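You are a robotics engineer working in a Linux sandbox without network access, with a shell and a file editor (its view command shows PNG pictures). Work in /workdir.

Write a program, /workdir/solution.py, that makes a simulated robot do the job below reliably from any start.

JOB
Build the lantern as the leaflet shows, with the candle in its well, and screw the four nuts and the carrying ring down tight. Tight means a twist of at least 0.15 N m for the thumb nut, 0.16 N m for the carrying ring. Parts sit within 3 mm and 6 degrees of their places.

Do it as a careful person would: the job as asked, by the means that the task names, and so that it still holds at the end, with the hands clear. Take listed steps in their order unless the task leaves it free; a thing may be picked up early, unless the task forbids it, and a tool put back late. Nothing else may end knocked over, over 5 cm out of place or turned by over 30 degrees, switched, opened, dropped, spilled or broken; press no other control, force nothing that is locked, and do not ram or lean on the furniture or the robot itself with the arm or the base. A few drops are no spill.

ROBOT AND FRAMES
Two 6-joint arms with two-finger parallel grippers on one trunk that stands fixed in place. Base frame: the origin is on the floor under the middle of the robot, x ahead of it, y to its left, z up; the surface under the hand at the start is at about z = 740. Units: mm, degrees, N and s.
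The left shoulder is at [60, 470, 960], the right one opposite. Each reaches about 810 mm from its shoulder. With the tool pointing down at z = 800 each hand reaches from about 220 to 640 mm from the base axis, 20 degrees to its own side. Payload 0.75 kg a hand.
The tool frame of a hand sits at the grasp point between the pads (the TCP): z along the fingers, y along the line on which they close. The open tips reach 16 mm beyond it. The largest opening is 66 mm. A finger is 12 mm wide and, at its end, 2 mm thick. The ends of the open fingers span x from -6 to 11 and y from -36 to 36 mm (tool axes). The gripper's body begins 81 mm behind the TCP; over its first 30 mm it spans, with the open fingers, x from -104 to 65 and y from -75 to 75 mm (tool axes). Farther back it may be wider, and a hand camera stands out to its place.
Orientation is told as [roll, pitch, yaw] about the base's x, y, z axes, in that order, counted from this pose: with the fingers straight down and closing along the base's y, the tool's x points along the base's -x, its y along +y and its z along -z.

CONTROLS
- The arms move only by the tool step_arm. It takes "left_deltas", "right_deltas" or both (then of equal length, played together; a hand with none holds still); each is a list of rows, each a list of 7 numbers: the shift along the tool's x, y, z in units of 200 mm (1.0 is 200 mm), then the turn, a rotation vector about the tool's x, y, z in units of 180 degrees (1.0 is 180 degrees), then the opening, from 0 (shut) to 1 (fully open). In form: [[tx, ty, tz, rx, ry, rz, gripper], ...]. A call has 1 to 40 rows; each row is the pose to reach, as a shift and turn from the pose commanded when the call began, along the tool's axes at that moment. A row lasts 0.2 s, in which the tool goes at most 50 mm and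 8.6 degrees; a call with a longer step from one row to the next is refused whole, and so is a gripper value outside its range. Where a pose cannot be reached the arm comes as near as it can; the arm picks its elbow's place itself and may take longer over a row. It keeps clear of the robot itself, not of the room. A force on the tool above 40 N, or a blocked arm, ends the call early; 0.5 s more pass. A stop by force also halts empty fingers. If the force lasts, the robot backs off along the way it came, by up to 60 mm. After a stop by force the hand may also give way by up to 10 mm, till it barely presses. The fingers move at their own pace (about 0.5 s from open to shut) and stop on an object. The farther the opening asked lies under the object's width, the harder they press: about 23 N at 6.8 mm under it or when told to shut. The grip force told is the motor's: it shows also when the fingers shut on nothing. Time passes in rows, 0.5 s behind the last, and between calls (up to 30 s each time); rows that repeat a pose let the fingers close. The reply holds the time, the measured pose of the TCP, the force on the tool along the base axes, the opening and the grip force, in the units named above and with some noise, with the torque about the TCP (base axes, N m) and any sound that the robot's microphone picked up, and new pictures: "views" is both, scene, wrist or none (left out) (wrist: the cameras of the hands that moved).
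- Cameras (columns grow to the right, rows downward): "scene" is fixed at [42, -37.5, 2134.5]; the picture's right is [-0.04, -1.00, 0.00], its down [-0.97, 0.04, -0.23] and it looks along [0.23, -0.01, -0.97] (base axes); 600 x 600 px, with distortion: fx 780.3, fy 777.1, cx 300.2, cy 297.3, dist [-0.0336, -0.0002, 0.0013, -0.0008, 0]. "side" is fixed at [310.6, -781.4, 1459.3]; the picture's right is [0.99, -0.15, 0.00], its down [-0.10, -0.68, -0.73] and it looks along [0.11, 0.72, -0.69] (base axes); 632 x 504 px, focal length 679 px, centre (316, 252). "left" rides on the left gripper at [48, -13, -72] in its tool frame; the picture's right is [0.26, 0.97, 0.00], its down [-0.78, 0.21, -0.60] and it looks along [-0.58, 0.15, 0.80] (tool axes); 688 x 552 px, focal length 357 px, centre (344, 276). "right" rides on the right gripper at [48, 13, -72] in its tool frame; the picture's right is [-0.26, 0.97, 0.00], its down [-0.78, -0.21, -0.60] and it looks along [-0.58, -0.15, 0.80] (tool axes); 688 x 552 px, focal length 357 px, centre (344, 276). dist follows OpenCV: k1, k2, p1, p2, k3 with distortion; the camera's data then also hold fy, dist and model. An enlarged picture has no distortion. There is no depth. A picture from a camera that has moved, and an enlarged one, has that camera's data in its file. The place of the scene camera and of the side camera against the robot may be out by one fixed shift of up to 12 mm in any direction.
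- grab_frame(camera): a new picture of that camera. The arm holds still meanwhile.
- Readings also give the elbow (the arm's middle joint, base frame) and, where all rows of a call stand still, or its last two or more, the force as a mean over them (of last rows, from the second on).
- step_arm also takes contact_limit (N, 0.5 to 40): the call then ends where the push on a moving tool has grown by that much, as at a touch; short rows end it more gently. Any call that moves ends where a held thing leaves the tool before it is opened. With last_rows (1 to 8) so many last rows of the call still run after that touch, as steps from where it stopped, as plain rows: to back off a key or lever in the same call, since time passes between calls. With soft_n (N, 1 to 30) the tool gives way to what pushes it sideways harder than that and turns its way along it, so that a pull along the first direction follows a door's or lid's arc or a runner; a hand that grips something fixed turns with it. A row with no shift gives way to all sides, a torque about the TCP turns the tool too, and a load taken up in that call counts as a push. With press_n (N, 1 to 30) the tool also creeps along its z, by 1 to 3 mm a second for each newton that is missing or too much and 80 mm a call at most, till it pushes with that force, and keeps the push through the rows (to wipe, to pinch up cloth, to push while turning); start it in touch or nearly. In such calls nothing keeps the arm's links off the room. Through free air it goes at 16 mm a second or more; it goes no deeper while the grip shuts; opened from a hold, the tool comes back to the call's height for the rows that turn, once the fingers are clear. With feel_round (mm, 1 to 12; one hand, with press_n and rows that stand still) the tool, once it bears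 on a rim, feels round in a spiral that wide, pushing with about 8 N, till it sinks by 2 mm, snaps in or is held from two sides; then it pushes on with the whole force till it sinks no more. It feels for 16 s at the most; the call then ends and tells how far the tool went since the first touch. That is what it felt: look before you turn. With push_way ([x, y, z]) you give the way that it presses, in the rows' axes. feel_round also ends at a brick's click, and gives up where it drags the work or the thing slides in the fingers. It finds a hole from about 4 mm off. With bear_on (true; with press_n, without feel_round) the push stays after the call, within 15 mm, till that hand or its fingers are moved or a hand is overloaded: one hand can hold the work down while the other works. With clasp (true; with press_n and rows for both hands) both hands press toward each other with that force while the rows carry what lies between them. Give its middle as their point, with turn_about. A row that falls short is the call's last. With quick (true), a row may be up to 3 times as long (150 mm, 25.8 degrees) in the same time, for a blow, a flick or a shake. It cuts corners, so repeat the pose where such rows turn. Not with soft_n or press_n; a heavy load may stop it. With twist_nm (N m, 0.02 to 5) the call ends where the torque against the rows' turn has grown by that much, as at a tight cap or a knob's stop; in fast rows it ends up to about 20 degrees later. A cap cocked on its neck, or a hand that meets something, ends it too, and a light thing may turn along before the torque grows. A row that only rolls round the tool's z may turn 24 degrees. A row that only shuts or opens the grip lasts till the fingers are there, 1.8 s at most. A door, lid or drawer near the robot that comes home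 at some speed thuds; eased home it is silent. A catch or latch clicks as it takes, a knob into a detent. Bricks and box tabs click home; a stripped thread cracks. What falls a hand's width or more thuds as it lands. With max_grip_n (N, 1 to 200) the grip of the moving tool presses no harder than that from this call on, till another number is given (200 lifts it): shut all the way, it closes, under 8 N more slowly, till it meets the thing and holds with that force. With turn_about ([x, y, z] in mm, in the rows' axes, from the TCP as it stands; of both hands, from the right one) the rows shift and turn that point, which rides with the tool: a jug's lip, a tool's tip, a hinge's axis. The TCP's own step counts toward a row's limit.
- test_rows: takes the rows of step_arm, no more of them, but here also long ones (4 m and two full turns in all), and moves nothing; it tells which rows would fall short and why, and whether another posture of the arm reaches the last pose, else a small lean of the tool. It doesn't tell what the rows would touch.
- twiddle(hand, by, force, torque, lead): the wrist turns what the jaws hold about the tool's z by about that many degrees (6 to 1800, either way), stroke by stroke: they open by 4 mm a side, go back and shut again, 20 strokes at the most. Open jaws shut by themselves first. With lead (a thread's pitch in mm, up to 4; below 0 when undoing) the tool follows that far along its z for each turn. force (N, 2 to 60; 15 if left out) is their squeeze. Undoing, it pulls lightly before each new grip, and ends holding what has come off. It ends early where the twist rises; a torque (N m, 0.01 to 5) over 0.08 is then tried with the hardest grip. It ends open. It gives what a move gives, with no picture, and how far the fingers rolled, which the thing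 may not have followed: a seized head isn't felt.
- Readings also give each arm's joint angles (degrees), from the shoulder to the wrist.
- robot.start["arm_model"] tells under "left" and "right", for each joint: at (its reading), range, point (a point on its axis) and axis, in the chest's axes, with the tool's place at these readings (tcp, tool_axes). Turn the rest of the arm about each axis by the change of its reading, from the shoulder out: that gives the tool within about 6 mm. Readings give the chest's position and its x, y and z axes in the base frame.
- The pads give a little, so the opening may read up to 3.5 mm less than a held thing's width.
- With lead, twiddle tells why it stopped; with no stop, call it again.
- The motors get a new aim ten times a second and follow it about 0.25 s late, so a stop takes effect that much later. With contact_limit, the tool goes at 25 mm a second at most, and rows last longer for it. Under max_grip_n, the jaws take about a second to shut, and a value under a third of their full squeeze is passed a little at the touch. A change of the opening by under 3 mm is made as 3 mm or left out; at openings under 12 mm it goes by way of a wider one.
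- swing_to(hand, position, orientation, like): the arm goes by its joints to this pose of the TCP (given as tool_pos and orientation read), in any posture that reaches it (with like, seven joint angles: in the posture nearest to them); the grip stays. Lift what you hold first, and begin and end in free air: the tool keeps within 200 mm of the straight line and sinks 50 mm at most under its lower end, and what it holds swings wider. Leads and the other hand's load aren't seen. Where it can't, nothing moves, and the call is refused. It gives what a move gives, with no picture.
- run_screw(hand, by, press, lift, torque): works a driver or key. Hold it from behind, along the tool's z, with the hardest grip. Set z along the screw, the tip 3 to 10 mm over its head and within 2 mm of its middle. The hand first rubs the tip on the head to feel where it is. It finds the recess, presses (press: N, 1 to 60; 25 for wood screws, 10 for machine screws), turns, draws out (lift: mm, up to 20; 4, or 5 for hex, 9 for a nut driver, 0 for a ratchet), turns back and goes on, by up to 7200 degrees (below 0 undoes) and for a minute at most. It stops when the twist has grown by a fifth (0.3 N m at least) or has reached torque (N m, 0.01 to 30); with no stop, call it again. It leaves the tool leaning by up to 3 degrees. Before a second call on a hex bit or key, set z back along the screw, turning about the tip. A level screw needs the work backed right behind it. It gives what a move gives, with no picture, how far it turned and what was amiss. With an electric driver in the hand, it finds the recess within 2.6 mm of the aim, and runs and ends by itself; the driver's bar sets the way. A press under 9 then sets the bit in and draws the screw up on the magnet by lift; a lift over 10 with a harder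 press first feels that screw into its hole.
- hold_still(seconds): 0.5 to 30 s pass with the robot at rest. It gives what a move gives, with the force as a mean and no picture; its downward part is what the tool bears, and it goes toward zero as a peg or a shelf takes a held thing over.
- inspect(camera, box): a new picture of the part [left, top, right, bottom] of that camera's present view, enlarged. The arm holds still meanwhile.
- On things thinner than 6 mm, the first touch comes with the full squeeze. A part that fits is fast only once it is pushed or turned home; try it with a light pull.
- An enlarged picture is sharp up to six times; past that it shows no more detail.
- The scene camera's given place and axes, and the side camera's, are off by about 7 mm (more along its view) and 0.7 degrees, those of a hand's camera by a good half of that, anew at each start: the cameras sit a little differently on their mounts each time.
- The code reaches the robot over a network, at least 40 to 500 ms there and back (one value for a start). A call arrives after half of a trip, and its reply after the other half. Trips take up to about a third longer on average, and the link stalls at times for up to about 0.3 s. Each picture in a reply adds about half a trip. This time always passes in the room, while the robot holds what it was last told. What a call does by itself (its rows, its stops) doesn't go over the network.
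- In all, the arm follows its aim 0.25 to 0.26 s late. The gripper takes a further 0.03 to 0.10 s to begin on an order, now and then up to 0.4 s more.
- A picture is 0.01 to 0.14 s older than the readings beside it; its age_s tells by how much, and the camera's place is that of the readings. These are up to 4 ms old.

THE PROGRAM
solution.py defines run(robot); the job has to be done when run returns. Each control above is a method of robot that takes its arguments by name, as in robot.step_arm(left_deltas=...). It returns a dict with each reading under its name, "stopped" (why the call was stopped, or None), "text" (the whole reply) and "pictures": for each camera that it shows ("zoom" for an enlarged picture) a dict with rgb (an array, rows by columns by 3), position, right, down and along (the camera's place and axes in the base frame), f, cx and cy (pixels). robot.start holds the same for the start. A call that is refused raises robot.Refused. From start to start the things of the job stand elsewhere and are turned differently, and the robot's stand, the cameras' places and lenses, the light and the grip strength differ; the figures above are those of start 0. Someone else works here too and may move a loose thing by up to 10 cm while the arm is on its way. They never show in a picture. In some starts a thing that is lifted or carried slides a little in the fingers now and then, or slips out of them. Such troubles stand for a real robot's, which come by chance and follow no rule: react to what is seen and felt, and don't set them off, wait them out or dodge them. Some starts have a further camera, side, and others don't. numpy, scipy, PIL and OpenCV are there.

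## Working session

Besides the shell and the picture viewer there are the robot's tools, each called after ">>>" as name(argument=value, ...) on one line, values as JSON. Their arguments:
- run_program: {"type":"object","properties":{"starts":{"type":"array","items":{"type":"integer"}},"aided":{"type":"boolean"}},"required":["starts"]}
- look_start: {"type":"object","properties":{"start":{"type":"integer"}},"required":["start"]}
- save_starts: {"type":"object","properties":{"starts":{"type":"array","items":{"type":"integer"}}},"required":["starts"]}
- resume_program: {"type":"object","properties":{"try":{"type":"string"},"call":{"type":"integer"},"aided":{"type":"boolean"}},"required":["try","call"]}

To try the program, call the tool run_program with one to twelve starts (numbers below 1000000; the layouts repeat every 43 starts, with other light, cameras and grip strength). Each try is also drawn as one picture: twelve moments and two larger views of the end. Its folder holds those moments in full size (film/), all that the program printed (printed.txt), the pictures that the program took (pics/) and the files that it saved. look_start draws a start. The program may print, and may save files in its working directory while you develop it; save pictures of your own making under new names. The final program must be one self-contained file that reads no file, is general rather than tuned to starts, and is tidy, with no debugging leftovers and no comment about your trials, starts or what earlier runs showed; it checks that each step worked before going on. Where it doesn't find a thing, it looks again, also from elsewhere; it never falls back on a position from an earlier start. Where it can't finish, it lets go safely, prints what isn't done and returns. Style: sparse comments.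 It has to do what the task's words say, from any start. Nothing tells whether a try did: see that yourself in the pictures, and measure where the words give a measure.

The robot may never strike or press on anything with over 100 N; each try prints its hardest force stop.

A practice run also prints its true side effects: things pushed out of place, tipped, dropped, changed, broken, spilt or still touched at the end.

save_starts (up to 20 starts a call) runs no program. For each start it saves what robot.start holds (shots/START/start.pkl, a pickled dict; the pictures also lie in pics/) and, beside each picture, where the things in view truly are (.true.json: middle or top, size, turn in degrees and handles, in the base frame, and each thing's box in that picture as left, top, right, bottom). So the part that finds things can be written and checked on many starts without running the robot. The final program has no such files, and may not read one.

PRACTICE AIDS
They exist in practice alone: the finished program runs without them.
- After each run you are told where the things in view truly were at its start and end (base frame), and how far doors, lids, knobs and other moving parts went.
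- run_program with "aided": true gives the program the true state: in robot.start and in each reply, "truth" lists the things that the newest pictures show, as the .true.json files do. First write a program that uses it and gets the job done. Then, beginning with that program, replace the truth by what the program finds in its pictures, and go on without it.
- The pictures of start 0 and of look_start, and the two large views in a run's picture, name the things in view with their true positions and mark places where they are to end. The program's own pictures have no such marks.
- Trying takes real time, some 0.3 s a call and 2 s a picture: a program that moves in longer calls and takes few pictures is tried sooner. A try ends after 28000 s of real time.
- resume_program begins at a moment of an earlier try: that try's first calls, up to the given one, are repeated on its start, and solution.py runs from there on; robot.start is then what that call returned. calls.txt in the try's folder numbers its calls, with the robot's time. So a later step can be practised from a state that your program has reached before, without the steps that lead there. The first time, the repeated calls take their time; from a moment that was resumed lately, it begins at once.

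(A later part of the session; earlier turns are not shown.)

```bash
cd /workdir; sed -n 1400,1960p solution.py
```

```text
    def bear(self, force):
        """Pushes what the hand holds with about this force."""
        _, axes, pivots = chain(self.hand, self.q + self.joints.offsets)
        levers = np.cross(axes, apply(self.T, PAD) - pivots) / 1000
        self.play([self.q + np.degrees(levers @ force / STIFFNESS)], free=False)

    def twist_felt(self):
        return np.mean([self.read(self.robot.hold_still(seconds=0.5))[self.hand + "_moment"][2] for _ in range(4)])

    def shut(self, width):
        self.width = width
        self.grip(0)

    def rise(self, height):
        self.move(self.pose_at(raised(self, self.T, self.T[2, 3] + height)), step=15)

    def grip(self, opening):
        self.opening = opening
        self.read(self.robot.step_arm(**{self.hand + "_deltas": self.rows([self.aim] * 2)}))


# ---------------------------------------------------------------- planning

FINGER_SKIN = {side: solid.skin(5) for side, solid in FINGERS.items()}
PALM_SKIN = np.vstack([solid.skin(14) for solid in PALM + [LENS]])
LANTERN = np.vstack([Solid(box((-72, -72, 0), (72, 72, 158))).skin(4), Solid(prism(28, 150, 210)).skin(4)])


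def hand_points(gap):
    return np.vstack([P + side * gap / 2 * Y for side, P in FINGER_SKIN.items()] + [PALM_SKIN])


class Relief:
    """The heights of all that stands on the table, widened by a margin."""
    CELL, ORIGIN, SIZE = 2.0, np.array([-300, -1100]), (700, 1100)

    def __init__(self, world, but=(), site=None, walls=np.zeros((0, 3))):
        P = [apply(b.T, b.shape.skin) for b in world.bodies if b not in but and b.parent not in world.tools]
        P = np.vstack(P + [walls + 1000 * Z] + ([] if site is None else [apply(site, LANTERN)]))
        self.plain, self.widened, self.known = np.full(self.SIZE, TABLE, np.float32), {}, {}
        (x0, x1), (y0, y1) = self.cells(PLATFORM.points[[0, -1]])
        self.plain[x0:x1, y0:y1] = PLATFORM.points[-1, 2] + 28
        np.maximum.at(self.plain, self.cells(P), P[:, 2])

    def cells(self, P):
        at = np.clip((P[..., :2] - self.ORIGIN) / self.CELL, 0, np.array(self.SIZE) - 1).astype(int)
        return at[..., 0], at[..., 1]

    def height(self, P, margin):
        if margin not in self.widened:
            size = 2 * int(round(margin / self.CELL)) + 1
            self.widened[margin] = cv2.dilate(self.plain, cv2.getStructuringElement(cv2.MORPH_ELLIPSE, (size, size)))
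        return self.widened[margin][self.cells(P)]

    def room(self, P, margin):
        return (P[..., 2] - self.height(P, margin)).min(-1)

    def crowding(self, T, gap, least=4):
        """How tight it is for a hand at T; infinite with less than the least margin."""
        key = (gap, least, *np.rint(T[:3] * (100, 100, 100, 2)).ravel())
            P = apply(T, hand_points(gap))
            P[-len(PALM_SKIN):, 2] -= 4
            steps = ((least, np.inf), (8, 2.7), (16, 0.7))
            self.known[key] = next((cost for margin, cost in steps if self.room(P, margin) < 0.2), 0)


class Grasps:
    """Ways to hold a part: the tool's pose in its frame to take it, and once the pads have squared it."""

    def __init__(self, width, yaws, tilts, spots, skews=((0, 0),), clearance=9, deeper=0, press=0):
        self.width, self.opening, self.press = width, min(width + 2 * clearance, MAX_GAP), press
        taken, held, costs = [], [], []
        for (spot, cost), yaw, tilt, (lean, turn) in product(spots, yaws, tilts, skews):
            spot = spot if np.ndim(spot) == 2 else pose(spot)
            G = pose(R=rot(tilt * Y) @ TOOL_DOWN) @ pose(deeper * Z - PAD)
            taken.append(pose(R=rot(lean * X)) @ spot @ flat(0, 0, 0, yaw + turn) @ G)
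            held.append(spot @ flat(0, 0, 0, yaw) @ G)
            costs.append(cost + abs(lean) + abs(turn))
        self.taken, self.held, self.costs = map(np.array, (taken, held, costs))


def both_ways(*tilts):
    return [0] + [sign * t for t in tilts for sign in (1, -1)]


def hoop_spots():
    """Where the hoop of a lying ring can be pinched."""
    rest = ways_to_rest("ring")[0][0]
    for angle in range(-100, 101, 25):
        out = rot(angle * Y) @ Z
        x, y, z = apply(rest, 28.7 * Z + 15 * out)
        across = rest[:3, :3] @ out
        for height in (3.6, 5.2, 7):
            yield inv(rest) @ flat(x, y, height, np.degrees(np.arctan2(-across[0], across[1]))), 3 + abs(height - z + 1) / 2


ROUND, SQUARE = range(0, 360, 15), range(0, 360, 90)
STEEP, FLAT = both_ways(12, 22, 31, 39, 46, 52), both_ways(45, 55, 65, 78, 90, 106)[1:]
GRASPS = {
    "post": Grasps(22, SQUARE, STEEP, [((0, 0, 62), 0), ((0, 0, 78), 0.5), ((0, 0, 95), 1.5), ((0, 0, 106), 3)]),
    "pane": Grasps(3, (0, 180), STEEP + [57, -57], [((0, 0, 76), 0), ((0, 0, 84), 0.5), ((0, 0, 92), 2), ((0, 0, 102), 4)]
                   + [((x, 0, z), z / 12) for x in (-22, 22) for z in (84, 102)], clearance=11),
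    "candle": Grasps(44, ROUND, STEEP, [((0, 0, 42), 0), ((0, 0, 51), 0.7)], clearance=8),
    "roof": Grasps(34, SQUARE, STEEP, [((0, 0, 27), 0), ((0, 0, 33), 1)]),
    "cowl": Grasps(54, ROUND, STEEP, [((0, 0, 3.6), 0), ((0, 0, 5.2), 0.3), ((0, 0, 7.5), 1.5)]),
    "nut": Grasps(20.5, ROUND, STEEP, [((0, 0, 7), 0), ((0, 0, 9), 1)]),
    "ring": Grasps(24, (0, 180), STEEP, [((0, 0, 5), 0), ((0, 0, 7), 0.5)]),
    "base": Grasps(5.5, ROUND, STEEP, [((0, 0, 128), 0)], clearance=11),
}
FAR_PANE = Grasps(3, (0, 180), both_ways(39, 46, 55)[1:], [((x, 0, z), 10) for x in (-32, 32) for z in (92, 102)],
                  list(product(both_ways(4), both_ways(5))), 16)
ROLLED = [side + roll for side in (90, 270) for roll in both_ways(11, 22, 33)]
LYING_GRASPS = {
    "post": [Grasps(22, (90, 270), FLAT, [((0, 0, 60), 1), ((0, 0, 75), 0), ((0, 0, 100), 1)],
                    [(0, turn) for turn in both_ways(14, 28)], deeper=3)],
    "candle": [Grasps(44, ROUND, FLAT, [((0, 0, 40), 0)], clearance=8, deeper=8)],
    "nut": [Grasps(20.5, ROUND, FLAT + both_ways(120, 133, 141, 160)[1:] + [180],
                   [((0, 0, 7.5), 0), ((0, 0, 5), 1)], deeper=1),
            Grasps(13, (0, 180), STEEP, [(pose(6.5 * Z, rot(-90 * X)), 4)], [(0, 0), (0, 15), (0, -15)], 10)],
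    "ring": [Grasps(24, ROLLED, FLAT + [122, -122, 138, -138], [((0, 0, 6), 0)], clearance=12, deeper=4.5),
             Grasps(6, (0, 180), STEEP, hoop_spots(), clearance=6.5, press=4)],
}


class Move:
    """One way to take a part to a pose."""

    def __init__(self, cost, arm, grasps, k, target):
        self.cost, self.arm, self.target = cost, arm, target
        self.taken, self.held = grasps.taken[k], grasps.held[k]
        self.width, self.opening, self.press = grasps.width, grasps.opening, grasps.press


def grasps_for(body, T):
    """The grasps for a body at T. Only the first set suits a move to its seat."""
    if lean_of(T) < 30:
        return [GRASPS[body.kind]] + [FAR_PANE] * (body.kind == "pane")
    return LYING_GRASPS.get(body.kind, [])


def standoff(body, T, tool):
    """How far above its grasp the hand is clear of a body at T."""
    return max(30.0, apply(T, body.shape.points)[:, 2].max() + 14 - apply(tool, TIP * Z)[..., 2])


def upright(arm, points):
    """Poses of a hand that points straight down, with its pads at the points and its wrist not rolled."""
    out = unit((points - shoulder(arm.hand)) * (1, 1, 0))
    T = np.zeros(out.shape[:-1] + (4, 4))
    T[..., :3, 0], T[..., :3, 1], T[..., :3, 2], T[..., :3, 3], T[..., 3, 3] = -out, np.cross(Z, out), -Z, points + PAD[2] * Z, 1
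    return T


def move_costs(arm, grasps, T, targets, rise, watched):
    """How awkward each grasp is for each target. A watched move is better with the camera looking down."""
    picks = T @ grasps.taken
    costs = grasps.costs + arm.strain(picks) + 0.3 * arm.strain(shifted(picks, 50 * Z)) + 8 * abs(picks[:, 2, 1])
    ks = np.flatnonzero(np.isfinite(costs) & (abs(picks[:, 2, 1]) < 0.3) & (lean_of(picks) > 120))
    puts = targets[None] @ grasps.held[ks, None]
    table = np.full((len(picks), len(targets)), np.inf)
    table[ks] = (costs[ks, None] + 0.5 * (arm.strain(puts) + arm.strain(shifted(puts, rise * Z)))
                 + abs(arm.solve(puts)[..., 5] - arm.solve(picks[ks])[:, None, 5]) / 150
                 + watched * (np.maximum(-puts[..., 2, 0] - 0.15, 0) / 0.13) ** 2)
    return table


def release(relief, body, T, fresh):
    """The cost of letting a part go with the hand at T, and how far above T that is best done.
    A pane that comes fresh to its grooves can slide down the last bit by itself."""
    gap, least = GRASPS[body.kind].width + 8, 8 if body.kind == "candle" else 4
    heights = (20, 10, 0) if fresh and body.kind == "pane" else (0,)
    return min(((relief.crowding(shifted(T, h * Z), gap, least) + h / 10, h) for h in heights), key=lambda pair: pair[0])


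def plan_move(arms, body, T, targets, rise, before, after, watched=False, margin=4):
    """The best way to take a body from T to one of the targets, arriving from rise mm above it."""
    best, limit = None, 45
    for grasps in grasps_for(body, T)[:1 if watched else 2]:
        costs = np.array([move_costs(arm, grasps, T, np.array(targets), rise, watched) + 0.5 * (arm.q[0] < -30)
                          for arm in arms])
        for a, k, j in zip(*np.unravel_index(np.argsort(costs, axis=None), costs.shape)):
            if costs[a, k, j] >= limit:
                break
            pick = T @ grasps.taken[k]
            cost = costs[a, k, j] + before.crowding(pick, grasps.opening, margin)
            cost += 5 * sum(norm(untwist(inv(failed) @ pick)) < 25 for failed in body.fumbles)
            if cost < limit:
                cost += release(after, body, targets[j] @ grasps.held[k], norm((T - targets[j])[:2, 3]) > 15)[0]
            if cost < limit:
                best, limit = Move(cost, arms[a], grasps, k, targets[j]), cost
    return best


def least_costs(arms, body, targets, rise):
    """For each target, how awkward the best watched move of a body is, whatever stands about."""
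    return np.min([np.full(len(targets), 25)] + [move_costs(arm, grasps, body.T, np.array(targets), rise, True).min(0)
                                                 for arm in arms for grasps in grasps_for(body, body.T)[:1]], 0)


def plan_carry(arms, base, site, relief):
    """How both hands can take the base by two opposite rods: the poses it goes through and each hand's grasp."""
    grasps, outline, best = GRASPS["base"], base.shape.solids[0].skin(8), (np.inf, None, None)
    hand = hand_points(grasps.opening)[::4]
    for turn in wrap(yaw_of(site) - yaw_of(base.T), 90) + np.array([0, 90, -90]):
        for late in ((0, 0), (0, 0.8), (0, 0.4), (0.6, 0), (0.6, 0.6)):
            ahead, aside, about = np.clip((np.linspace(0, 1, 16)[:, None] - (0, *late)) / (1 - np.r_[0, late]), 0, 1).T
            places = base.p + np.c_[ahead, aside, ahead] * (site[:3, 3] - base.p)
            way = np.array([flat(*p, yaw) for p, yaw in zip(places, yaw_of(base.T) + turn * about)])
            lift = 16 + max(relief.height(apply(T, outline), 8).max() for T in way) - TABLE
            for a, b in CORNERS:
                cost, holds = abs(turn) / 30 + max(late) + (lift / 16) ** 2 - 0.4, []
                for arm, rod in zip(arms, (flat(50 * a, 50 * b, 0), flat(-50 * a, -50 * b, 0))):
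                    G = rod @ grasps.held
                    apart = ((hand @ G[:, :3, :3].transpose(0, 2, 1) + G[:, None, :3, 3]) @ unit(rod[:3, 3])).min(1)
                    costs = sum(arm.strain(shifted(T @ G, lift * Z)) for T in way[::5]) / 2 + np.maximum(45 - apart, 0) / 5
                    costs[(apart < 25) | (np.ptp([arm.solve(T @ G)[:, 5] for T in way[::3]], axis=0) > 200)] = np.inf
                    k = next((k for k in np.argsort(costs)[:20]
                              if all(np.isfinite(relief.crowding(T @ G[k], grasps.opening)) for T in way[::15])), None)
                    cost += np.inf if k is None else costs[k]
                    holds.append(G[k])
                if cost < best[0]:
                    best = cost, [way[0], *shifted(way, lift * Z), way[-1]], holds
    return best


def raised(arm, T, z):
    """Joint angles for T lifted to z, drawn in toward the shoulder where that is out of reach."""
    T = shifted(T, max(z - T[2, 3], 0) * Z)
    w = apply(T, -HAND * Z) - shoulder(arm.hand)
    spare = np.sqrt(max(597 ** 2 - w[2] ** 2, 1)) - norm(w[:2])
    return np.clip(arm.solve(shifted(T, min(spare, 0) * unit(w * (1, 1, 0)))), LOWEST, HIGHEST)


def route(arm, q, relief, floor=0):
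    """The corners of a way to the joint angles q that clears the table's things."""
    load = [apply(b.local, b.shape.hull) for b in arm.world.bodies if b.parent is arm.tool]
    P = np.vstack([hand_points(max(arm.gap, arm.opening))[::3]] + load)

    def room(q):
        return relief.room(apply(arm.pose_at(q), P), 16)

    start, end = arm.T, arm.pose_at(q)
    best = None
    for z in range(int(max(min(start[2, 3], end[2, 3]), floor)), 1240, 25):
        tops = [raised(arm, T, z) if T[2, 3] < z else at for T, at in ((start, arm.q), (end, q))]
        count = int(max(norm(start[:3, 3] - end[:3, 3]) / 18, abs(tops[0] - tops[1]).max() / 7)) + 2
        least = min(room(at) for at in np.linspace(*tops, count))
        if best is None or least > best[0]:
            best = least, z
        if least > (12 if count < 5 else 24):
            break
    up, down = ([raised(arm, T, z) for z in np.arange(best[1], T[2, 3] + 5, -45)] for T in (start, end))
    return up[::-1] + down + [q]


# ---------------------------------------------------------------- seeing and handling

BIG = ("base", "rack", "board", "roof")
SMALL = ("candle", "cowl", "nut", "ring")


class Moved(Trouble):
    """A part is not where it was planned to be taken."""


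class Lost(Trouble):
    """A part is not to be found."""


class Hands:
    """Looking, travelling, taking and letting go."""

    def __init__(self, robot):
        self.robot, self.world = robot, World()
        self.arms = [Arm(robot, self.world, hand) for hand in SIDE]
        self.base = self.world.one("base")
        self.cameras = {name: Frame(self.world, View(picture).told, None, (7, 7, 12, 0.7, 0.7, 0.7))
                        for name, picture in robot.start["pictures"].items() if name not in SIDE}
        self.front, self.area, self.places = 170.0, AREA, None

    def sight(self, name):
        def enlarge(box):
            return View(self.robot.inspect(camera=name, box=box)["pictures"]["zoom"])
        return Sight(self.world, View(self.robot.grab_frame(camera=name)["pictures"][name]), self.cameras[name], enlarge)

    def look(self, arm, *wanted, wary=True):
        """Corrects the estimate by a picture of the hand's camera. Returns the bodies that were seen."""
        world, view, camera, seen = self.world, arm.picture(), arm.camera, []
        marks = [b for b in world.bodies if b.kind in BIG and b.parent is None]
        apart = [b for b in wanted if b not in marks]
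        if max(np.sqrt(np.diag(b.doubt_in(camera))[:3]).max() for b in marks[:2]) > 6:
            world.measure(view, camera, [b for mark in marks for b in mark.load()], noise=ROUGH_NOISE, least=0.45)
        for body in sorted(marks, key=lambda b: b in wanted):
            group = [b for b in body.load() if b.kind != "pane" and not any(map(b.under, apart))]
            if world.measure(view, camera, group if body is self.base else [body], wary=wary and body in wanted).good:
                seen.append(body)
        for body in apart:
            edge_on = body.kind == "pane" and abs(unit(camera.p - body.middle) @ body.T[:3, 1]) < 0.3
            group = [b for b in body.load() if b is body or b not in apart]
            if world.measure(view, camera, group, 0.5, wary and body is apart[-1],
                             noise=EDGE_ON_NOISE if edge_on else FIT_NOISE).good:
                seen.append(body)
        return seen

    def eyes(self, arm, body):
        """This hand and one that stands by, the one that sees the body better first."""
        eyes = [arm] + [other for other in self.arms if other is not arm and not other.parked]
        return eyes[::-1] if body.kind == "pane" else eyes

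    def sees(self, arm, body):
        seen = False
        for eye in self.eyes(arm, body):
            seen |= body in self.look(eye, body, wary=not seen)
        return seen

    def stand_by(self, arm, point, facing, weight):
        """Brings the free hand to where it sees a point from the side, best along facing, clear of the working arm."""
        other = next(other for other in self.arms if other is not arm)
        self.park(other)
        relief, lens = Relief(self.world, walls=arm.skin()), other.camera.local
        ray, options = lens[:3, :3] @ unit((0, -0.25, 1)), []
        for toward in range(0, 360, 12):
            for tilt in (22, 32, 42):
                R = rot(toward * Z) @ rot(-tilt * Y) @ TOOL_DOWN
                askew = weight * (1 - abs(R @ ray @ facing)) ** 2
                options += [(askew + far / 60, pose(point - R @ (lens[:3, 3] + far * ray), R))
                            for far in (230, 270, 310, 360) if askew < 4.3]
        costs, poses = map(np.array, zip(*options))
        costs = costs + 0.5 * other.strain(poses) + 3 * self.world.obstructed(point, poses[:, :3] @ lens[:, 3], arm.held, arm)
        for q in other.solve(poses[np.argsort(costs)[:np.isfinite(costs).sum()]]):
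            if relief.room(other.skin(q), 40) > 25:
                path = other.curve(route(other, q, Relief(self.world), 1050))
                if all(relief.room(other.skin(at), 30) > 10 for at in path):
                    return other.play(path + path[-1:])

    def park(self, *arms):
        arms = [arm for arm in arms if not arm.parked]
        if arms:
            relief = Relief(self.world) if self.world.bodies else None
            play({arm: arm.curve(route(arm, PARKED, relief, 1050) if relief else [raised(arm, arm.T, 1060), PARKED])
                  for arm in arms})

    def travel(self, arm, T, alone=True):
        if alone:
            self.park(*(other for other in self.arms if other is not arm))
        floor = 1050 if arm.q[0] < -30 else 0
        path = arm.curve(route(arm, arm.solve(T), Relief(self.world), floor))
        if arm.play(path + path[-1:]):
            raise Trouble("the arm was stopped on its way")

    def peer(self, arm, point, distance=290, roll=0, body=None):
        """Brings a hand to where its camera shows a point above the fingers. Tells whether there is such a pose."""
        toward, lens = np.degrees(np.arctan2(*(point - shoulder(arm.hand))[1::-1])), arm.camera.local
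        ray, options = lens[:3, :3] @ unit((0, -0.3, 1)), []
        for yaw in range(-150, 151, 30):
            for tilt in range(-15, 50, 15):
                R = rot(tilt * np.cross(-Z, heading(toward))) @ rot((0, 0, toward + yaw)) @ TOOL_DOWN
                options += [(abs(yaw - roll) / 25 + abs(far - distance) / 40, pose(point - R @ (lens[:3, 3] + far * ray), R))
                            for far in range(distance - 40, distance + 200, 40)]
        costs, poses = map(np.array, zip(*options))
        costs = costs + arm.strain(poses) + np.where(poses[:, 2, 3] < 1000, np.inf, 0)
        if body:
            costs += 5 * self.world.obstructed(point, poses[:, :3] @ lens[:, 3], body)
        if np.isfinite(costs.min()):
            arm.opening = MAX_GAP
            self.travel(arm, poses[costs.argmin()])
        return np.isfinite(costs.min())

    def nearest_arms(self, point):
        return sorted(self.arms, key=lambda arm: norm(point - shoulder(arm.hand)))

    def best_arm(self, point):
        return min(self.arms, key=lambda arm: arm.strain(upright(arm, point)))

    def calibrate(self, arm):
        """Learns how the arm's readings are out, from views of the parts with the wrist in several postures."""
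        marks = [b for b in self.world.bodies if b.kind in BIG]
        point = (self.base.p + min(marks, key=lambda b: norm(b.p - shoulder(arm.hand))).p) / 2
        for roll in (-90, 0, 90):
            self.peer(arm, point, 330, roll)
            arm.sight_fingers(arm.picture())
            self.look(arm)

    def discover(self, sight, bodies):
        """Looks for the lost ones of some bodies in a picture: in seats that they were near, on the table, in other seats."""
        world, given_up = self.world, set()
        for body in bodies:
            if not body.found and body.kind not in given_up:
                body.tumbled = any(b.tumbled for b in world.parts[body.kind] if b.seat is None)
                last, ways, areas, relief = body.T, ways_to_rest(body.kind)[:1], [self.area], None
                if body.tumbled:
                    ways, relief = ways_to_rest(body.kind), Relief(world, world.parts["leaflet"])
                    areas.insert(0, np.clip(body.p[:2] + np.outer((-1, 1), (90, 90)), *self.area))
                seats = [s for s in world.slots.get(body.kind, []) + world.seats.get(body.kind, [])
                         if self.places is not None and s.empty]
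                near = [s for s in seats if norm(s.T[:3, 3] - body.p) < 30 or min(s.T[2, 3], body.p[2]) > TABLE + 130]
                if not (sight.finds_in(body, near) or any(sight.discover(body, ways, area, relief) for area in areas)
                        or sight.finds_in(body, [s for s in seats if s not in near])):
                    body.local = last
                    given_up.add(body.kind)
        return all(body.found for body in bodies)

    def hand_sight(self, arm):
        if self.base.found:
            self.look(arm)
        return Sight(self.world, arm.view if self.base.found else arm.picture(), arm.camera)

    def sights(self, body):
        """Pictures that may show a lost body: of the fixed cameras, of where it was, and of all the table."""
        last = body.middle
        for name in self.cameras:
            self.park(*self.arms)
            yield self.sight(name)
        points = sorted(grid((240, -520), (660, 460), 190).reshape(-1, 3), key=lambda point: norm(point - last))
        points = sorted(points[:6], key=lambda p: p[1]) + sorted(points[6:], key=lambda p: p[1])
        if self.places is not None:
            below = np.r_[last[:2], Relief(self.world).height(last, 0) + 10]
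            for arm, roll in product(self.nearest_arms(last), (0, 150)):
                if self.peer(arm, below, roll=roll):
                    yield self.hand_sight(arm)
        for roll in (0, 120):
            for point in points:
                arm = self.nearest_arms(point)[0]
                if self.peer(arm, point, roll=roll):
                    yield self.hand_sight(arm)
            body.tumbled = body.kind not in BIG

    def examine(self, body):
        """Makes sure from near by that a body has been found, and how it lies."""
        seen, ways = body.T, ways_to_rest(body.kind)
        if len(ways) == 1:
            return True
        for arm, roll in product(self.nearest_arms(body.p), (0, 150)):
            body.rest(seen)
            if self.peer(arm, body.middle, 220, roll, body):
                if self.hand_sight(arm).identifies(body, ways, Relief(self.world, [body, self.world.one("leaflet")])):
                    return True
        body.forget()
        return False

    def search(self, bodies):
        """Looks for lost things until all are found."""
        lost = [body for body in bodies if not body.found]
        for sight in self.sights(lost[0]) if lost else ():
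            before = [body.T for body in lost]
            self.discover(sight, lost)
            for body, T in zip(lost, before):
                if body.found and body.tumbled and body.parent is None and not self.examine(body):
                    body.local = T
            lost = [body for body in lost if not body.found]
            if not lost:
                return
        if lost:
            raise Lost(f"the {lost[0].kind} was not found")

    def map_table(self):
        """The places between the parts, and in front of them, where something may be set down."""
        P = np.vstack([apply(b.T, b.shape.points) for b in self.world.bodies if b.kind != "leaflet"])[:, :2]
        self.area = np.maximum(P.min(0) - 130, (max(self.front - 10, 172), AREA[0][1])), np.minimum(P.max(0) + 130, AREA[1])
        P = np.vstack([P, P * (0, 1)])
        planes = ConvexHull(P).equations
        places = grid((max(self.front + 35, 225), AREA[0][1]), AREA[1], 12).reshape(-1, 3)
        self.places = places[(places[:, :2] @ planes[:, :2].T + planes[:, 2]).max(1) < -20]

    def read_grooves(self, post, view, camera, bonus, noise=FIT_NOISE):
        """Turns a post's estimate to where its grooves fit best."""
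        others = [post.local @ flat(0, 0, 0, yaw) for yaw in (90, 180, 270)]
        if self.world.prefer(view, camera, post, others, bonus, noise):
            post.put(post.local, post.parent, (1, 1, 0.3, 0.2, 0.2, 1.5))

    def set_down(self, arm, body, target):
        """Stands a held body on the table."""
        self.travel(arm, shifted(target, 25 * Z) @ inv(body.local))
        self.check_hold(arm, body)
        body.slacken(2)
        self.look(arm, body)
        T = target @ inv(body.local)
        arm.move(shifted(T, 3 * Z), step=10)
        arm.sway(T, PAD, (1, 2), (0, 0), rows=2, lead_in=arm.line(T, 2))
        self.let_go(arm, body, arm.width + 14)
        body.rest(level(body.T, ways_to_rest(body.kind)), 3, 4)
        self.confirm(arm, body)

    def approach(self, arm, body, T, alone=True):
        """Brings a hand to T, over a body, and makes sure that the body is still there."""
        before = body.T
        self.travel(arm, T, alone)
        body.nudge(1.5, 1.5)
        self.confirm(arm, body)
        if body.kind == "post" and lean_of(body.T) < 30:
            self.read_grooves(body, arm.view, arm.camera, 3)
        if body.kind == "nut" and body.parent is None and body.tumbled:
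            if self.world.prefer(arm.view, arm.camera, body, [body.local @ pose(13 * Z, rot(180 * Y))], 3, ROUGH_NOISE):
                body.rest(body.T)
        if norm(body.p - before[:3, 3]) > 12 or norm(rotvec(inv(before) @ body.T)) > 12:
            raise Moved(f"the {body.kind} has moved")

    def reach_for(self, move, body):
        goal = body.T @ move.taken
        move.arm.opening = move.opening
        self.approach(move.arm, body, shifted(goal, standoff(body, body.T, goal) * Z))

    def confirm(self, arm, body):
        """Makes sure that a body is at or near its estimate."""
        if not self.sees(arm, body):
            sight = Sight(self.world, arm.view, arm.camera)
            if body is not self.base:
                body.forget()
            found = sight.track(body) if body.found else self.discover(sight, [body])
            raise (Moved if found else Trouble)(f"the {body.kind} is not where it was")

    def close_on(self, move, body):
        arm, goal = move.arm, body.T @ move.taken
        arm.move(shifted(goal, 4 * Z), step=18)
        if arm.force[2] < 10:
            arm.move(goal, step=3)
            arm.settle(goal, PAD, 1.5, 2)
            if move.press:
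                arm.sway(goal, PAD, (move.press, move.press), (0, 0), rows=2)
            arm.shut(move.width)
        if not arm.gripping:
            body.nudge(5, 5)
            body.fumbles.append(goal)
            raise Trouble(f"the {body.kind} was not grasped")
        body.pinch, body.tumbled = move.held, True
        body.square(arm.tool)

    def lift(self, arm, body):
        arm.move(shifted(arm.T, (34 if body.kind in ("pane", "post") else 22) * Z), step=15)
        self.check_hold(arm, body)

    @staticmethod
    def check_hold(arm, body):
        if not arm.gripping:
            raise Trouble(f"the {body.kind} is not in the fingers")

    def let_go(self, arm, body, opening):
        """Eases off, opens and draws the hand up."""
        arm.play([arm.q], free=False)
        body.attach(None)
        arm.grip(min(opening, MAX_GAP))
        arm.move(shifted(arm.T, standoff(body, body.T, arm.T) * Z), step=15)


# ---------------------------------------------------------------- the lantern

# A twist (N m) as high as the second shows at once that a screw is tight; a lower one has to be met several times.
TIGHT = (0.165, 0.24)


def ways_to_set_down(body):
    """Groups of poses in which a part may be left on the table: nearer to upright if it can, or else as it lies."""
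    rests, up = [rest for rest, _ in ways_to_rest(body.kind)], body.T[2, :3]
    same = [rest for rest in rests if rest[2, :3] @ up > 0.8]
    if body.kind == "pane":
        return []
    if body.kind == "ring" or lean_of(body.T) < 30:
        return [same or rests]
    if body.kind != "nut":
```

```bash
cd /workdir; sed -n 1960,2508p solution.py
```

```text
    if body.kind != "nut":
        return [rests[:1], same or rests[1:]]
    # a nut is turned a quarter at a time, and tips over the last few degrees by itself
    rolled = [rests[2] @ flat(0, 0, 0, roll) for roll in range(0, 360, 60)]
    goals, same = (rolled, rests[1:2]) if lean_of(body.T) > 135 else (rests[:1], rolled)
    return [[resting("nut", rotvec(goal[:3, :3] @ rot(12 * unit(np.cross(up, goal[2, :3]))))) for goal in goals], same]


class Job(Hands):
    def __init__(self, robot):
        super().__init__(robot)
        self.seats = self.world.seats
        self.surveyed, self.site, self.home = False, None, None

    def survey(self):
        parts = [body for kind in BIG + SMALL for body in self.world.parts[kind]]
        self.park(*self.arms)
        sights = [self.sight(name) for name in self.cameras]
        for sight in sights:
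            self.discover(sight, parts[:4])
        self.search(parts[:4])
        P = np.vstack([apply(body.T, body.shape.points) for body in parts[:4]])[:, :2]
        self.area = np.clip((P.min(0) - 190, P.max(0) + 190), *AREA)
        any(sight.find_leaflet() for sight in sights)
        for sight in sights[1:]:
            for body in parts[:4]:
                sight.confirms(body, near=(12, 3))
        for sight in sights:
            self.discover(sight, parts)
        self.front = sights[0].table_front()
        for post in self.world.parts["post"]:
            self.read_grooves(post, sights[0].close_up([post]), sights[0].camera, 1.5, ROUGH_NOISE)
        for arm in self.arms:
            self.calibrate(arm)
        self.search(parts)
        self.map_table()
        self.surveyed = True

    def site_costs(self, sites):
        """How awkward it is to screw at each of these poses of the base, and how near other things are."""
        world = self.world
        small = [body for kind in SMALL for body in world.parts[kind]]
        relief = Relief(world, [self.base] + small)
        foot = Solid(box((-72, -72, 0), (72, 72, 1))).skin(24) @ sites[:, :3, :3].transpose(0, 2, 1) + sites[:, None, :3, 3]
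        costs = sum(weight * (relief.height(foot, margin).max(1) > TABLE + 1)
                    for margin, weight in ((10, 1000), (26, 3), (44, 1)))
        spare = foot[..., 0].min(1) - self.front
        costs = costs + np.maximum(20 - spare, 0) / 10 + 1000 * (spare < 0) * (norm(sites[:, :3, 3] - self.base.p) > 1)
        for body in small:
            inside = abs(np.einsum("nji,nj->ni", sites[:, :3, :3], body.middle - sites[:, :3, 3])[:, :2]).max(1)
            costs = costs + 1.5 * (inside < 100 + body.shape.solids[0].radius)
        for point in [(50 * a, 50 * b, 185) for a, b in CORNERS] + [(0, 0, 255)]:
            at = sites[:, :3, :3] @ point + sites[:, :3, 3]
            costs = costs + np.min([arm.strain(upright(arm, at)) for arm in self.arms], 0)
        return costs

    def choose_site(self):
        """Where the lantern is best built."""
        here = self.base.T
        places = grid((240, here[1, 3] - 140), (480, here[1, 3] + 140), 10).reshape(-1, 3)
        sites = np.array([here] + [flat(*p, yaw) for p in places for yaw in range(0, 90, 15)])
        costs = self.site_costs(sites) + norm(sites[:, :3, 3] - here[:3, 3]) / 120
        costs[0] += 1000 if lean_of(here) > 2.5 else -3.5
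        picked = [k for k in np.argsort(costs)[:600:4] if costs[k] < 500]
        sites, costs = sites[picked], costs[picked]
        for kind in ("post", "pane", "roof"):
            targets = [T for site in sites for T in self.seat_targets(kind, site)]
            bodies = self.world.parts[kind]
            table = np.array([least_costs(self.arms, body, targets, self.seats[kind][0].entry + 12) for body in bodies])
            table = table.reshape(len(bodies), len(sites), len(bodies), -1).min(3).transpose(1, 0, 2)
            costs = costs + [0.7 * t[linear_sum_assignment(t)].sum() for t in table]
        best, least = here, np.inf
        for k in np.argsort(costs)[:15]:
            if costs[k] < least:
                carry = plan_carry(self.arms, self.base, sites[k], self.cleared(sites[k]))[0] if picked[k] else 5
                if costs[k] + 0.3 * (carry - 5) < least:
                    best, least = sites[k], costs[k] + 0.3 * (carry - 5)
        return best

    def in_the_way(self, site):
        """The small parts that lie on the site, or too near it to be taken later."""
        found = []
        for body in (b for kind in SMALL for b in self.world.parts[kind]):
            gap = abs(apply(inv(site) @ body.T, body.shape.points)[:, :2]).max(1).min() - 72
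            if gap < 25 or (gap < 90 and not self.can_take(body, body.T, site)):
                found.append(body)
        return found

    def cleared(self, site):
        small = [b for kind in SMALL for b in self.world.parts[kind]]
        return Relief(self.world, [self.base] + [b for b in small if abs(apply(inv(site), b.middle)[:2]).max() < 100])

    def seat_targets(self, kind, site=None, only=None):
        """The poses that a part of this kind may be brought to, with the lantern at site."""
        found = []
        for seat in [only] if only else self.seats[kind]:
            local = seat.local if seat.parent is self.base else self.seats["roof"][0].local @ seat.local
            if seat.body is None:
                found += seat.targets(seat.T if site is None else site @ local)
        return found

    def can_take(self, body, T, site=None, seat=None):
        """The best move of a body from T to its seat: now, or once the lantern stands at site."""
        targets, rise = self.seat_targets(body.kind, site, seat), self.seats[body.kind][0].entry + 12
        before = Relief(self.world, [body] + [self.base] * (site is not None), site)
        after = before if site is None else Relief(self.world, self.world.bodies)
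        return plan_move(self.arms, body, T, targets[::1 + len(targets) // 30], rise, before, after, True)

    def make_room(self):
        self.search([body for kind in BIG + SMALL for body in self.world.parts[kind]])
        self.site = self.choose_site()
        for body in self.in_the_way(self.site):
            self.ferry(body)
        if norm(self.site[:3, 3] - self.base.p) > 3:
            self.move_base()
        self.site, self.home = None, self.base.T

    def free_places(self, body, rest, relief):
        """Where on the table there is room for a body in the pose rest, the handiest places first."""
        size = int(norm(apply(rest, body.shape.points)[:, :2]).max())
        places = self.places[relief.height(self.places, size + 18) < TABLE + 1]
        strain = np.min([arm.strain(upright(arm, places + 20 * Z)) for arm in self.arms], 0).clip(0, 9)
        hemmed = sum(relief.height(places, size + margin) > TABLE + 30 for margin in (36, 60, 90))
        picked = []
        for place in places[np.argsort(norm(places - body.p) / 150 + strain + hemmed)]:
            if len(picked) < 30 and all(norm(place - other) > 40 for other in picked):
                picked.append(place)
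        return picked

    def stopovers(self, body):
        """Free slots, and then free places on the table: for each, the poses that the body may take there."""
        for slot in self.world.slots.get(body.kind, []):
            if slot.empty and lean_of(body.T) < 30:
                yield slot, slot.targets()
        for rests in ways_to_set_down(body):
            rests = [shifted(rest, -apply(rest, body.shape.middle) * (1, 1, 0)) for rest in rests]
            for place in self.free_places(body, rests[0], Relief(self.world, [body], self.site)):
                yield None, [flat(*place, yaw) @ rest for rest in rests for yaw in range(0, 360, 30)]

    def ferries(self, body, seat, margin):
        """Moves to stopovers, each with its slot and the cost of going on from there to the seat."""
        def onward(T):
            T = T if slot else level(T, ways_to_rest(body.kind))
            move = self.can_take(body, T, self.site, seat)
            if not move and body.kind in ("post", "candle") and lean_of(T) > 30:
                stands = [flat(*apply(T, body.shape.middle)[:2], TABLE, yaw) for yaw in range(0, 360, 30)]
                move = plan_move(self.arms, body, T, stands, 30, after, after)
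                return 45 + move.cost if move else 100
            return move.cost if move else 60 + lean_of(T) / 4

        before, after, options = Relief(self.world, [body]), Relief(self.world, [body], self.site), []
        for slot, targets in self.stopovers(body):
            move = plan_move(self.arms, body, body.T, targets, 30, before, after, margin=margin)
            if move and lean_of(move.target) > 30:
                costs = np.resize([onward(T) for T in targets[:12]], len(targets))
                targets = [T for T, cost in zip(targets, costs) if cost < min(costs) + 5]
                move = plan_move(self.arms, body, body.T, targets, 30, before, after, margin=margin) or move
            if move:
                options.append((move, slot, onward(move.target)))
            if sum(1 if cost < 60 else 0.3 for _, _, cost in options) >= 4:
                break
        return options

    def choose_top(self, post):
        """A lying post's ends are alike: the one that is handier to stand it up by becomes its top."""
        def effort(T):
            post.rest(T)
            return min((0.5 * move.cost + onward for move, _, onward in self.ferries(post, None, 0)), default=np.inf)

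        post.rest(min((post.T, post.T @ pose(120 * Z, rot(180 * Y))), key=effort))

    def ferry(self, body, seat=None, limit=np.inf):
        """Sets a part down where it is easier than limit to bring it to its seat. Tells whether it did."""
        if body.kind == "post" and lean_of(body.T) > 30:
            self.choose_top(body)
        options = [option for option in self.ferries(body, seat, 4) if option[2] < limit]
        if limit < np.inf and (not options or body.ferried > 1):
            return False
        options = options or self.ferries(body, seat, 0)
        if not options or body.ferried > 9:
            body.forget()
            raise Trouble(f"the {body.kind} cannot be brought to its place")
        move, slot, _ = min(options, key=lambda option: 0.5 * option[0].cost + option[2])
        self.reach_for(move, body)
        self.close_on(move, body)
        self.stow(move.arm, body, slot, move.target)
        body.ferried += 1
        return True

    def stow(self, arm, body, slot, target):
        if slot:
            self.insert(arm, body, slot, target)
        else:
            self.lift(arm, body)
            self.set_down(arm, body, target)

    def move_base(self):
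        """Carries the base to the site with both hands."""
        base, grasps = self.base, GRASPS["base"]
        _, way, holds = plan_carry(self.arms, base, self.site, Relief(self.world, [base]))
        if way is None:
            raise Trouble("the base cannot be carried")
        for arm, G in zip(self.arms, holds):
            arm.opening = grasps.opening
            self.approach(arm, base, shifted(base.T @ G, 45 * Z), alone=arm is self.arms[0])
        way[0], way[1] = base.T, shifted(base.T, (way[1][2, 3] - TABLE) * Z)
        goals = [base.T @ G for G in holds]
        play({arm: arm.line(T, 12) for arm, T in zip(self.arms, goals)})
        for arm, T in zip(self.arms, goals):
            arm.settle(T, PAD, 1.2, 3)
        for arm in self.arms:
            arm.shut(grasps.width)
            self.check_hold(arm, base)
        way = [between(A, B, t) for A, B in zip(way, way[1:]) for t in np.linspace(0, 1, 2 + int(norm(B[:3, 3] - A[:3, 3]) / 8))[1:]]
        stopped = play({arm: [arm.solve(T @ G) for T in way + way[-1:]] for arm, G in zip(self.arms, holds)}, free=False)
        base.rest(level(between(*(arm.T @ inv(G) for arm, G in zip(self.arms, holds)), 0.5), ways_to_rest("base")), 4, 2)
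        for arm in self.arms:
            arm.play([arm.q], free=False)
            arm.grip(grasps.opening)
        play({arm: arm.line(shifted(arm.T, 45 * Z), 12) for arm in self.arms})
        self.confirm(self.arms[0], base)
        if stopped:
            raise Trouble("the base did not arrive")

    def choose(self, kind):
        """The next part of a kind, its seat and the way there, if there is one."""
        loose = [b for b in self.world.parts[kind] if b.seat is None]
        self.search(loose)
        loose.sort(key=lambda b: norm(b.p - shoulder(self.nearest_arms(b.p)[0].hand)))
        seats = [seat for seat in self.seats[kind] if seat.body is None]
        rise = seats[0].entry + 12
        table = np.array([[least_costs(self.arms, body, seat.targets(), rise).min() for seat in seats] for body in loose])
        pairs = [(body, seat) for body in loose for seat in seats if norm((body.p - seat.T[:3, 3])[:2]) < 15]
        pairs += [(body, seats[k]) for body, k in zip(loose, linear_sum_assignment(table)[1])]
        for body, seat in pairs + [(body, seat) for body in loose for seat in seats]:
            relief = Relief(self.world, [body])
            move = plan_move(self.arms, body, body.T, seat.targets(), rise, relief, relief, True)
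            if move:
                return body, seat, move
            if kind == "post" and seat.guides(body) and abs(seat.miss(body)[2]) < 8:
                return body, seat, None
        return loose[0], None, None

    def install(self, kind):
        body, seat, move = self.choose(kind)
        if seat is None:
            return self.ferry(body)
        if move is None:
            arm, at = self.best_arm(body.p + 120 * Z), body.p + 170 * Z
            self.approach(arm, body, upright(arm, at))
            if not seat.takes(body):
                return self.make_way(body)
        elif move.cost > 13 and not seat.guides(body) and self.ferry(body, seat, move.cost - 5):
            return
        else:
            self.reach_for(move, body)
            if not seat.takes(body):
                self.close_on(move, body)
                self.insert(move.arm, body, seat, move.target)
        body.attach(seat.parent)
        self.world.assume(body, seat.nearest(body), (0.5, 0.5, 20 if seat.thread else 0.05, 0.2, 0.2, 2))
        body.seat = seat
        if kind == "pane":
            self.review_posts(self.eyes(move.arm, body)[0], body)

    def review_posts(self, arm, pane):
        """Notes the posts beside a pane that the hand's last picture shows lifted onto the rims of their sockets."""
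        for seat in self.seats["post"]:
            post = seat.body
            beside = post and norm(post.p - pane.p) < 60
            if beside and self.world.prefer(arm.view, arm.camera, post, [shifted(seat.local, 5 * Z)], 5):
                post.seat = None
                post.loosen((0.5, 0.5, 3, 0.5, 0.5, 5))

    def make_way(self, post):
        """Takes out one of the panes that hem a post in."""
        panes = [pane for pane in self.world.parts["pane"] if pane.seat and norm(pane.p - post.p) < 60]
        if not panes:
            raise Trouble("the post cannot be grasped")
        panes[-1].seat = None
        self.ferry(panes[-1])

    def insert(self, arm, body, seat, target):
        """Brings a held body into a seat or slot, lets go and checks that it stays."""
        guided = seat.guides(body)
        if not guided:
            self.lift(arm, body)
            self.travel(arm, shifted(target, (seat.T[2, 3] + seat.entry + 12 - target[2, 3]) * Z) @ inv(body.local))
            self.check_hold(arm, body)
        if body.kind == "pane" or seat.thread:
            facing = seat.T[:3, 1] if body.kind == "pane" else np.cross(arm.T[:3, 1], Z)
            self.stand_by(arm, apply(seat.T, (seat.entry + 10) * Z), facing, 12 if body.kind == "pane" else 3)
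        if not self.watch(arm, body, seat, 2) and not guided:
            self.peek(arm, body, seat)
        if not guided:
            self.check_room(arm, body, seat)
            self.enter(arm, body, seat)
        if not seat.thread:
            self.lower(arm, body, seat, release(Relief(self.world), body, self.over(body, seat, 0), not guided)[1])
        self.let_go(arm, body, arm.width + 10)
        body.attach(seat.parent)
        if not seat.thread:
            body.local = shifted(body.local, -seat.miss(body)[2] * Z)
        body.loosen((0.7, 0.7, 1.5, 0.7, 0.7, 1))
        seat.holder.nudge(1, 0.7)
        self.confirm(arm, body)
        if not seat.takes(body):
            raise Trouble(f"the {body.kind} does not sit in its place")

    def watch(self, arm, body, seat, slack=1):
        """Measures a held body against what it goes into. Tells whether that showed."""
        self.check_hold(arm, body)
        seat.holder.nudge(1.0, 0.7)
        body.slacken(slack)
        first, *others = self.eyes(arm, body)
        seen = self.look(first, seat.parent, body)
        if body not in seen:
            raise Trouble(f"the {body.kind} was not seen in the hand")
        seen += [b for eye in others for b in self.look(eye, seat.parent, body, wary=False)]
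        return seat.holder in seen or seat.parent in seen

    def check_room(self, arm, body, seat):
        """A body that has slipped in the fingers may leave the hand no way to bring it home."""
        T = self.over(body, seat, seat.entry * seat.thread)
        slipped = norm(untwist(body.local @ body.pinch)) > 8
        if slipped and (Relief(self.world).room(apply(T, hand_points(arm.gap)), 0) < -4 or np.isinf(arm.strain(T))):
            raise Trouble(f"the {body.kind} has slipped in the fingers")

    def peek(self, arm, body, seat):
        """Steps back to see past a held body."""
        here, holder = arm.T, seat.holder
        back = -unit(arm.camera.T[:3, 2] * (1, 1, 0))
        for far in (90, 150):
            self.travel(arm, arm.pose_at(raised(arm, shifted(here, far * back), here[2, 3] + 5)))
            holder.nudge(far / 30, far / 50)
            if holder in self.look(arm):
                return self.travel(arm, self.over(body, seat, seat.entry + 12))
        raise Trouble(f"the {holder.kind} was not seen")

    @staticmethod
    def over(body, seat, height):
        """The tool's pose with the held body so high above its seat."""
        return shifted(seat.nearest(body), height * Z) @ inv(body.local)

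    def enter(self, arm, body, seat):
        """Sways a held body on the rod, grooves or well until it sinks in."""
        twist_by, ease, drift = 2.0 * (body.kind in ("pane", "roof")), 0, np.zeros(3)
        for attempt in range(14):
            foot, aside = body.local[:3, 3], -drift / (attempt + 1.2) * (body.kind != "pane")
            arm.settle(shifted(self.over(body, seat, seat.entry + 5), aside), foot, 1.3, 3)
            T = shifted(self.over(body, seat, seat.entry + ease), aside)
            arm.sway(T, foot, (0.5, 3.5), (2, min(5 + attempt, 9)), (0, twist_by), lead_in=arm.line(T, 2))
            ease += np.clip((arm.force[2] - 4.5) / 3, -1, 1.5)
            for _ in range(3):
                bearing = arm.force[2] > 4.5
                self.watch(arm, body, seat)
                if seat.guides(body) and seat.sunk(body) > seat.bite:
                    return
                if bearing or seat.sunk(body) > seat.bite:
                    break
                T = self.over(body, seat, seat.entry - seat.sunk(body) - 2)
                arm.sway(T, foot, (1, 3), (1.5, 3), (0, twist_by / 2), 6, arm.line(T, 2))
            drift += np.clip((body.p - seat.T[:3, 3]) * (1, 1, 0) - aside, -5, 5)
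            for _ in range(3):
                if seat.miss(body)[2] < seat.entry + 7:
                    arm.move(shifted(arm.T, (seat.entry + 14 - seat.miss(body)[2]) * Z), step=6)
            body.square(arm.tool)
            self.watch(arm, body, seat)
        raise Trouble(f"the {body.kind} did not go in")

    def lower(self, arm, body, seat, short):
        """Slides a held body down its guide and works it home, or to so many mm short of that."""
        height = np.inf
        for attempt in range(14 if body.kind == "post" else 7):
            before, height, middle = height, seat.miss(body)[2] - short, apply(body.local, body.shape.middle)
            T = self.over(body, seat, max(height - 3, 0) if body.kind == "post" else short)
            if 16 < height < before - 2:
                arm.move(self.over(body, seat, short + 8), step=12, free=False, contact_limit=14)
            elif height > 16:
                arm.sway(self.over(body, seat, short + height - 2), middle, (1, 4), (1, 3), (2, 1))
            elif body.kind != "post" or height < 3.3:
                arm.sway(self.over(body, seat, short), middle, (1, 3), (0, 1.5), rows=4, lead_in=arm.line(T, 3))
            elif attempt % 2 or attempt == 0:
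                arm.sway(self.over(body, seat, 5), middle, (0, 2.5), (1, 3), (2.5, 1), 18, arm.line(T, 3))
            else:
                arm.grip(arm.width + 4)
                arm.sway(arm.T, middle, (0, 0), (5, 5))
                arm.move(T)
                arm.grip(0)
                body.loosen((0.5, 0.5, 3, 1, 1, 1))
            self.watch(arm, body, seat)
            if seat.miss(body)[2] < 1.5 + 1.2 * short:
                return
            if norm(seat.miss(body)[:2]) > 8:
                break
        raise Trouble(f"the {body.kind} did not go home")

    @staticmethod
    def stroke_start(arm, seat, height=0.0, ahead=1.0):
        """The tool's pose with the wrist wound back over a nut or the ring, whose axis lies ahead of the tool's."""
        body, way = seat.body, SIDE[arm.hand]
        at = apply(seat.T, (0, 0, max(seat.miss(body)[2], 0) + height + (4.5 if body.kind == "ring" else 6.5)))
        q = arm.solve(upright(arm, at) @ arm.wrist.local @ arm.tool.local)
        q[5] = -158 * way
        if body.kind == "ring":
            askew = wrap(yaw_of(arm.pose_at(q) @ pose(R=TOOL_DOWN)) - yaw_of(body.T) - 68, 180) + 68
            q[5] += way * np.clip(askew, 0, 136)
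        return arm.pose_at(q) @ pose(-ahead * X)

    def screw(self, seat):
        """Turns a nut or the ring down stroke by stroke, and then tightens it slowly."""
        body, ring = seat.body, seat.kind == "ring"
        arm = self.best_arm(body.p + 20 * Z)
        width, opening, span, clear, hop = (24, 50, 180, 55, 4) if ring else (20.5, 31, 316, 26, 14)
        arm.opening, snug, firm = opening, False, 0.0
        self.approach(arm, body, self.stroke_start(arm, seat, clear))
        arm.move(self.stroke_start(arm, seat, hop), step=12)
        for stroke in range(26):
            arm.settle(self.stroke_start(arm, seat, hop), PAD, 3, 2)
            arm.settle(self.stroke_start(arm, seat, ahead=3 if snug else 1), PAD, 1.2, 4)
            arm.shut(width)
            self.check_hold(arm, body)
            start, twisted = arm.q[5], 0.0
            if snug:
                # pressing keeps the lantern from spinning under the ring, but costs the pads some of their hold
                arm.bear(-8 * ring * Z)
                twisted = self.tighten(arm)
                snug = twisted > 0.1
            else:
                # the strokes walk the lantern about, so they lean toward its site
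                astray = (apply(self.home @ inv(self.base.T), body.p) - body.p) * (stroke > 0)
                arm.bear(unit(astray) * min(norm(astray) / 3, 3) - 5 * Z)
                snug = bool(arm.roll(span, 12, twist_nm=0.15))
            firm += np.interp(twisted, TIGHT, (0, 1))
            rolled = abs(arm.q[5] - start)
            by = rolled / 3 if twisted > 0.1 else rolled
            body.local = body.local @ flat(0, 0, -by / 360, -by)
            body.loosen((0.2, 0.2, 0.5, 0.3, 0.3, 4 + 6 * snug))
            arm.bear(0 * Z)
            arm.grip(opening)
            arm.move(shifted(arm.T, hop * Z), step=7)
            if firm < 1:
                arm.roll(-rolled, 23.5)
            self.base.nudge(1.5, 1 + 3 * snug)
            if body not in self.look(arm, self.base, body):
                self.world.rewind(arm.view, arm.camera, body)
                self.confirm(arm, body)
            if firm >= 1:
                seat.tight = bool(seat.miss(body)[2] < 2.7)
                break
        arm.rise(clear + 20)
        if not seat.tight:
            raise Trouble(f"the {body.kind} did not come tight")

    @staticmethod
    def tighten(arm):
        """Turns on in small steps until the twist is ample or the pads slip. Returns the most twist held."""
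        most = 0.0
        for _ in range(20):
            arm.roll(3, 1.5)
            if arm.torque > 0.16:
                most = max(most, arm.twist_felt())
            if most > TIGHT[1] or not arm.gripping:
                break
        return most

    def put_back(self, arm, body):
        """Sets a held body down wherever that is easiest."""
        relief = Relief(self.world)
        options = [(slot, T) for slot, targets in self.stopovers(body) for T in targets]
        tools = np.array([T for _, T in options]).reshape(-1, 4, 4) @ inv(body.local)
        costs = arm.strain(tools) + arm.strain(shifted(tools, 40 * Z)) + norm(tools[:, :3, 3] - arm.tool.p) / 200
        for k in np.argsort(costs)[:np.isfinite(costs).sum()]:
            if np.isfinite(relief.crowding(tools[k], arm.width + 14)):
                return self.stow(arm, body, *options[k])
        raise Trouble(f"there is no place to set the {body.kind} down")

    def free_hands(self):
        """Leaves a held part on its guide or at a free place, and raises the hands."""
        for arm in self.arms:
            body = arm.held
            seats = self.seats[body.kind] + self.world.slots.get(body.kind, []) if body else []
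            seat = next((seat for seat in seats if seat.guides(body)), None)
            if body and not arm.gripping:
                body.forget()
            elif seat:
                self.let_go(arm, body, arm.width + 10)
                body.attach(seat.parent)
                body.loosen((1, 1, 8, 2, 2, 2))
                self.confirm(arm, body)
            elif body:
                self.put_back(arm, body)
            if arm.opening == 0:
                arm.play([arm.q], free=False)
                arm.grip(min(arm.gap + 12, MAX_GAP))
                arm.rise(50)

    def recover(self):
        self.free_hands()
        self.park(*self.arms)
        if self.base.found:
            self.base.nudge(3, 2)
            sight = self.sight("scene")
            if not sight.confirms(self.base, 0.5):
                sight.track(self.base)

    def unfinished(self):
        return [seat for seats in self.seats.values() for seat in seats if not seat.done]

    def advance(self):
        kind = self.unfinished()[0].kind
        started = [seat for seat in self.unfinished() if seat.body is not None]
        if not self.surveyed:
            self.survey()
        elif self.home is None:
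            self.make_room()
        elif started:
            self.screw(started[0])
        else:
            self.install(kind)

    def build(self):
        step, setbacks = self.advance, 0
        for _ in range(100):
            if setbacks > 20 or not self.unfinished():
                break
            try:
                step()
                step = self.advance
            except (Trouble, self.robot.Refused) as trouble:
                print(trouble)
                setbacks += 7 if isinstance(trouble, Lost) else 1
                step = self.advance if isinstance(trouble, Moved) else self.recover
        self.withdraw()

    def withdraw(self):
        for _ in range(3):
            try:
                self.free_hands()
                self.park(*self.arms)
                break
            except (Trouble, self.robot.Refused) as trouble:
                print(trouble)
        left = [f"a {seat.kind} is not {'tight' if seat.body else 'in its place'}" for seat in self.unfinished()]
        print("Not done: " + "; ".join(left) if left else "The lantern is built.")


def run(robot):
    Job(robot).build()
```

```bash
cd /workdir; for s in 53 56 60 66 71 83 84 125; do echo "$s: $(ls runs/039_start$s/pics/*_scene.png runs/039_start$s/pics/*_side.png 2>/dev/null | sort -t/ -k4 -V | xargs -n1 basename | tr '\n' ' ')"; done; cat runs/039_start56/pics/003_scene.json; awk '{print $4}' runs/039_start56/calls.txt | sort | uniq -c; grep -v "s step_arm$\|s grab_frame$\|s inspect$\|s hold_still$" runs/039_start*/calls.txt | head
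```

```text
53: 000_scene.png 000_side.png 003_scene.png 004_side.png 
56: 000_scene.png 000_side.png 003_scene.png 004_side.png 121_scene.png 435_scene.png 437_scene.png 452_scene.png 454_scene.png 1290_scene.png 1292_scene.png 1318_scene.png 1320_scene.png 
60: 000_scene.png 000_side.png 003_scene.png 004_side.png 241_scene.png 243_scene.png 259_scene.png 261_scene.png 
66: 000_scene.png 000_side.png 003_scene.png 004_side.png 1469_scene.png 1471_scene.png 
71: 000_scene.png 000_side.png 003_scene.png 004_side.png 
83: 000_scene.png 000_side.png 003_scene.png 004_side.png 073_scene.png 075_scene.png 
84: 000_scene.png 000_side.png 003_scene.png 004_side.png 
125: 000_scene.png 000_side.png 003_scene.png 004_side.png 051_scene.png 052_side.png 064_scene.png 066_scene.png 
{"position": [13.3, 165.1, 2107.2], "right": [-0.5217, -0.8531, 0.0], "down": [-0.812, 0.4965, -0.3069], "along": [0.2618, -0.1601, -0.9517], "f": 667.7, "cx": 300.2, "cy": 297.3, "fy": 664.9, "dist": [-0.0336, -0.0002, 0.0013, -0.0008, 0], "model": "radial", "age_s": 0.086}    241 grab_frame
    224 hold_still
     32 inspect
    928 step_arm
```

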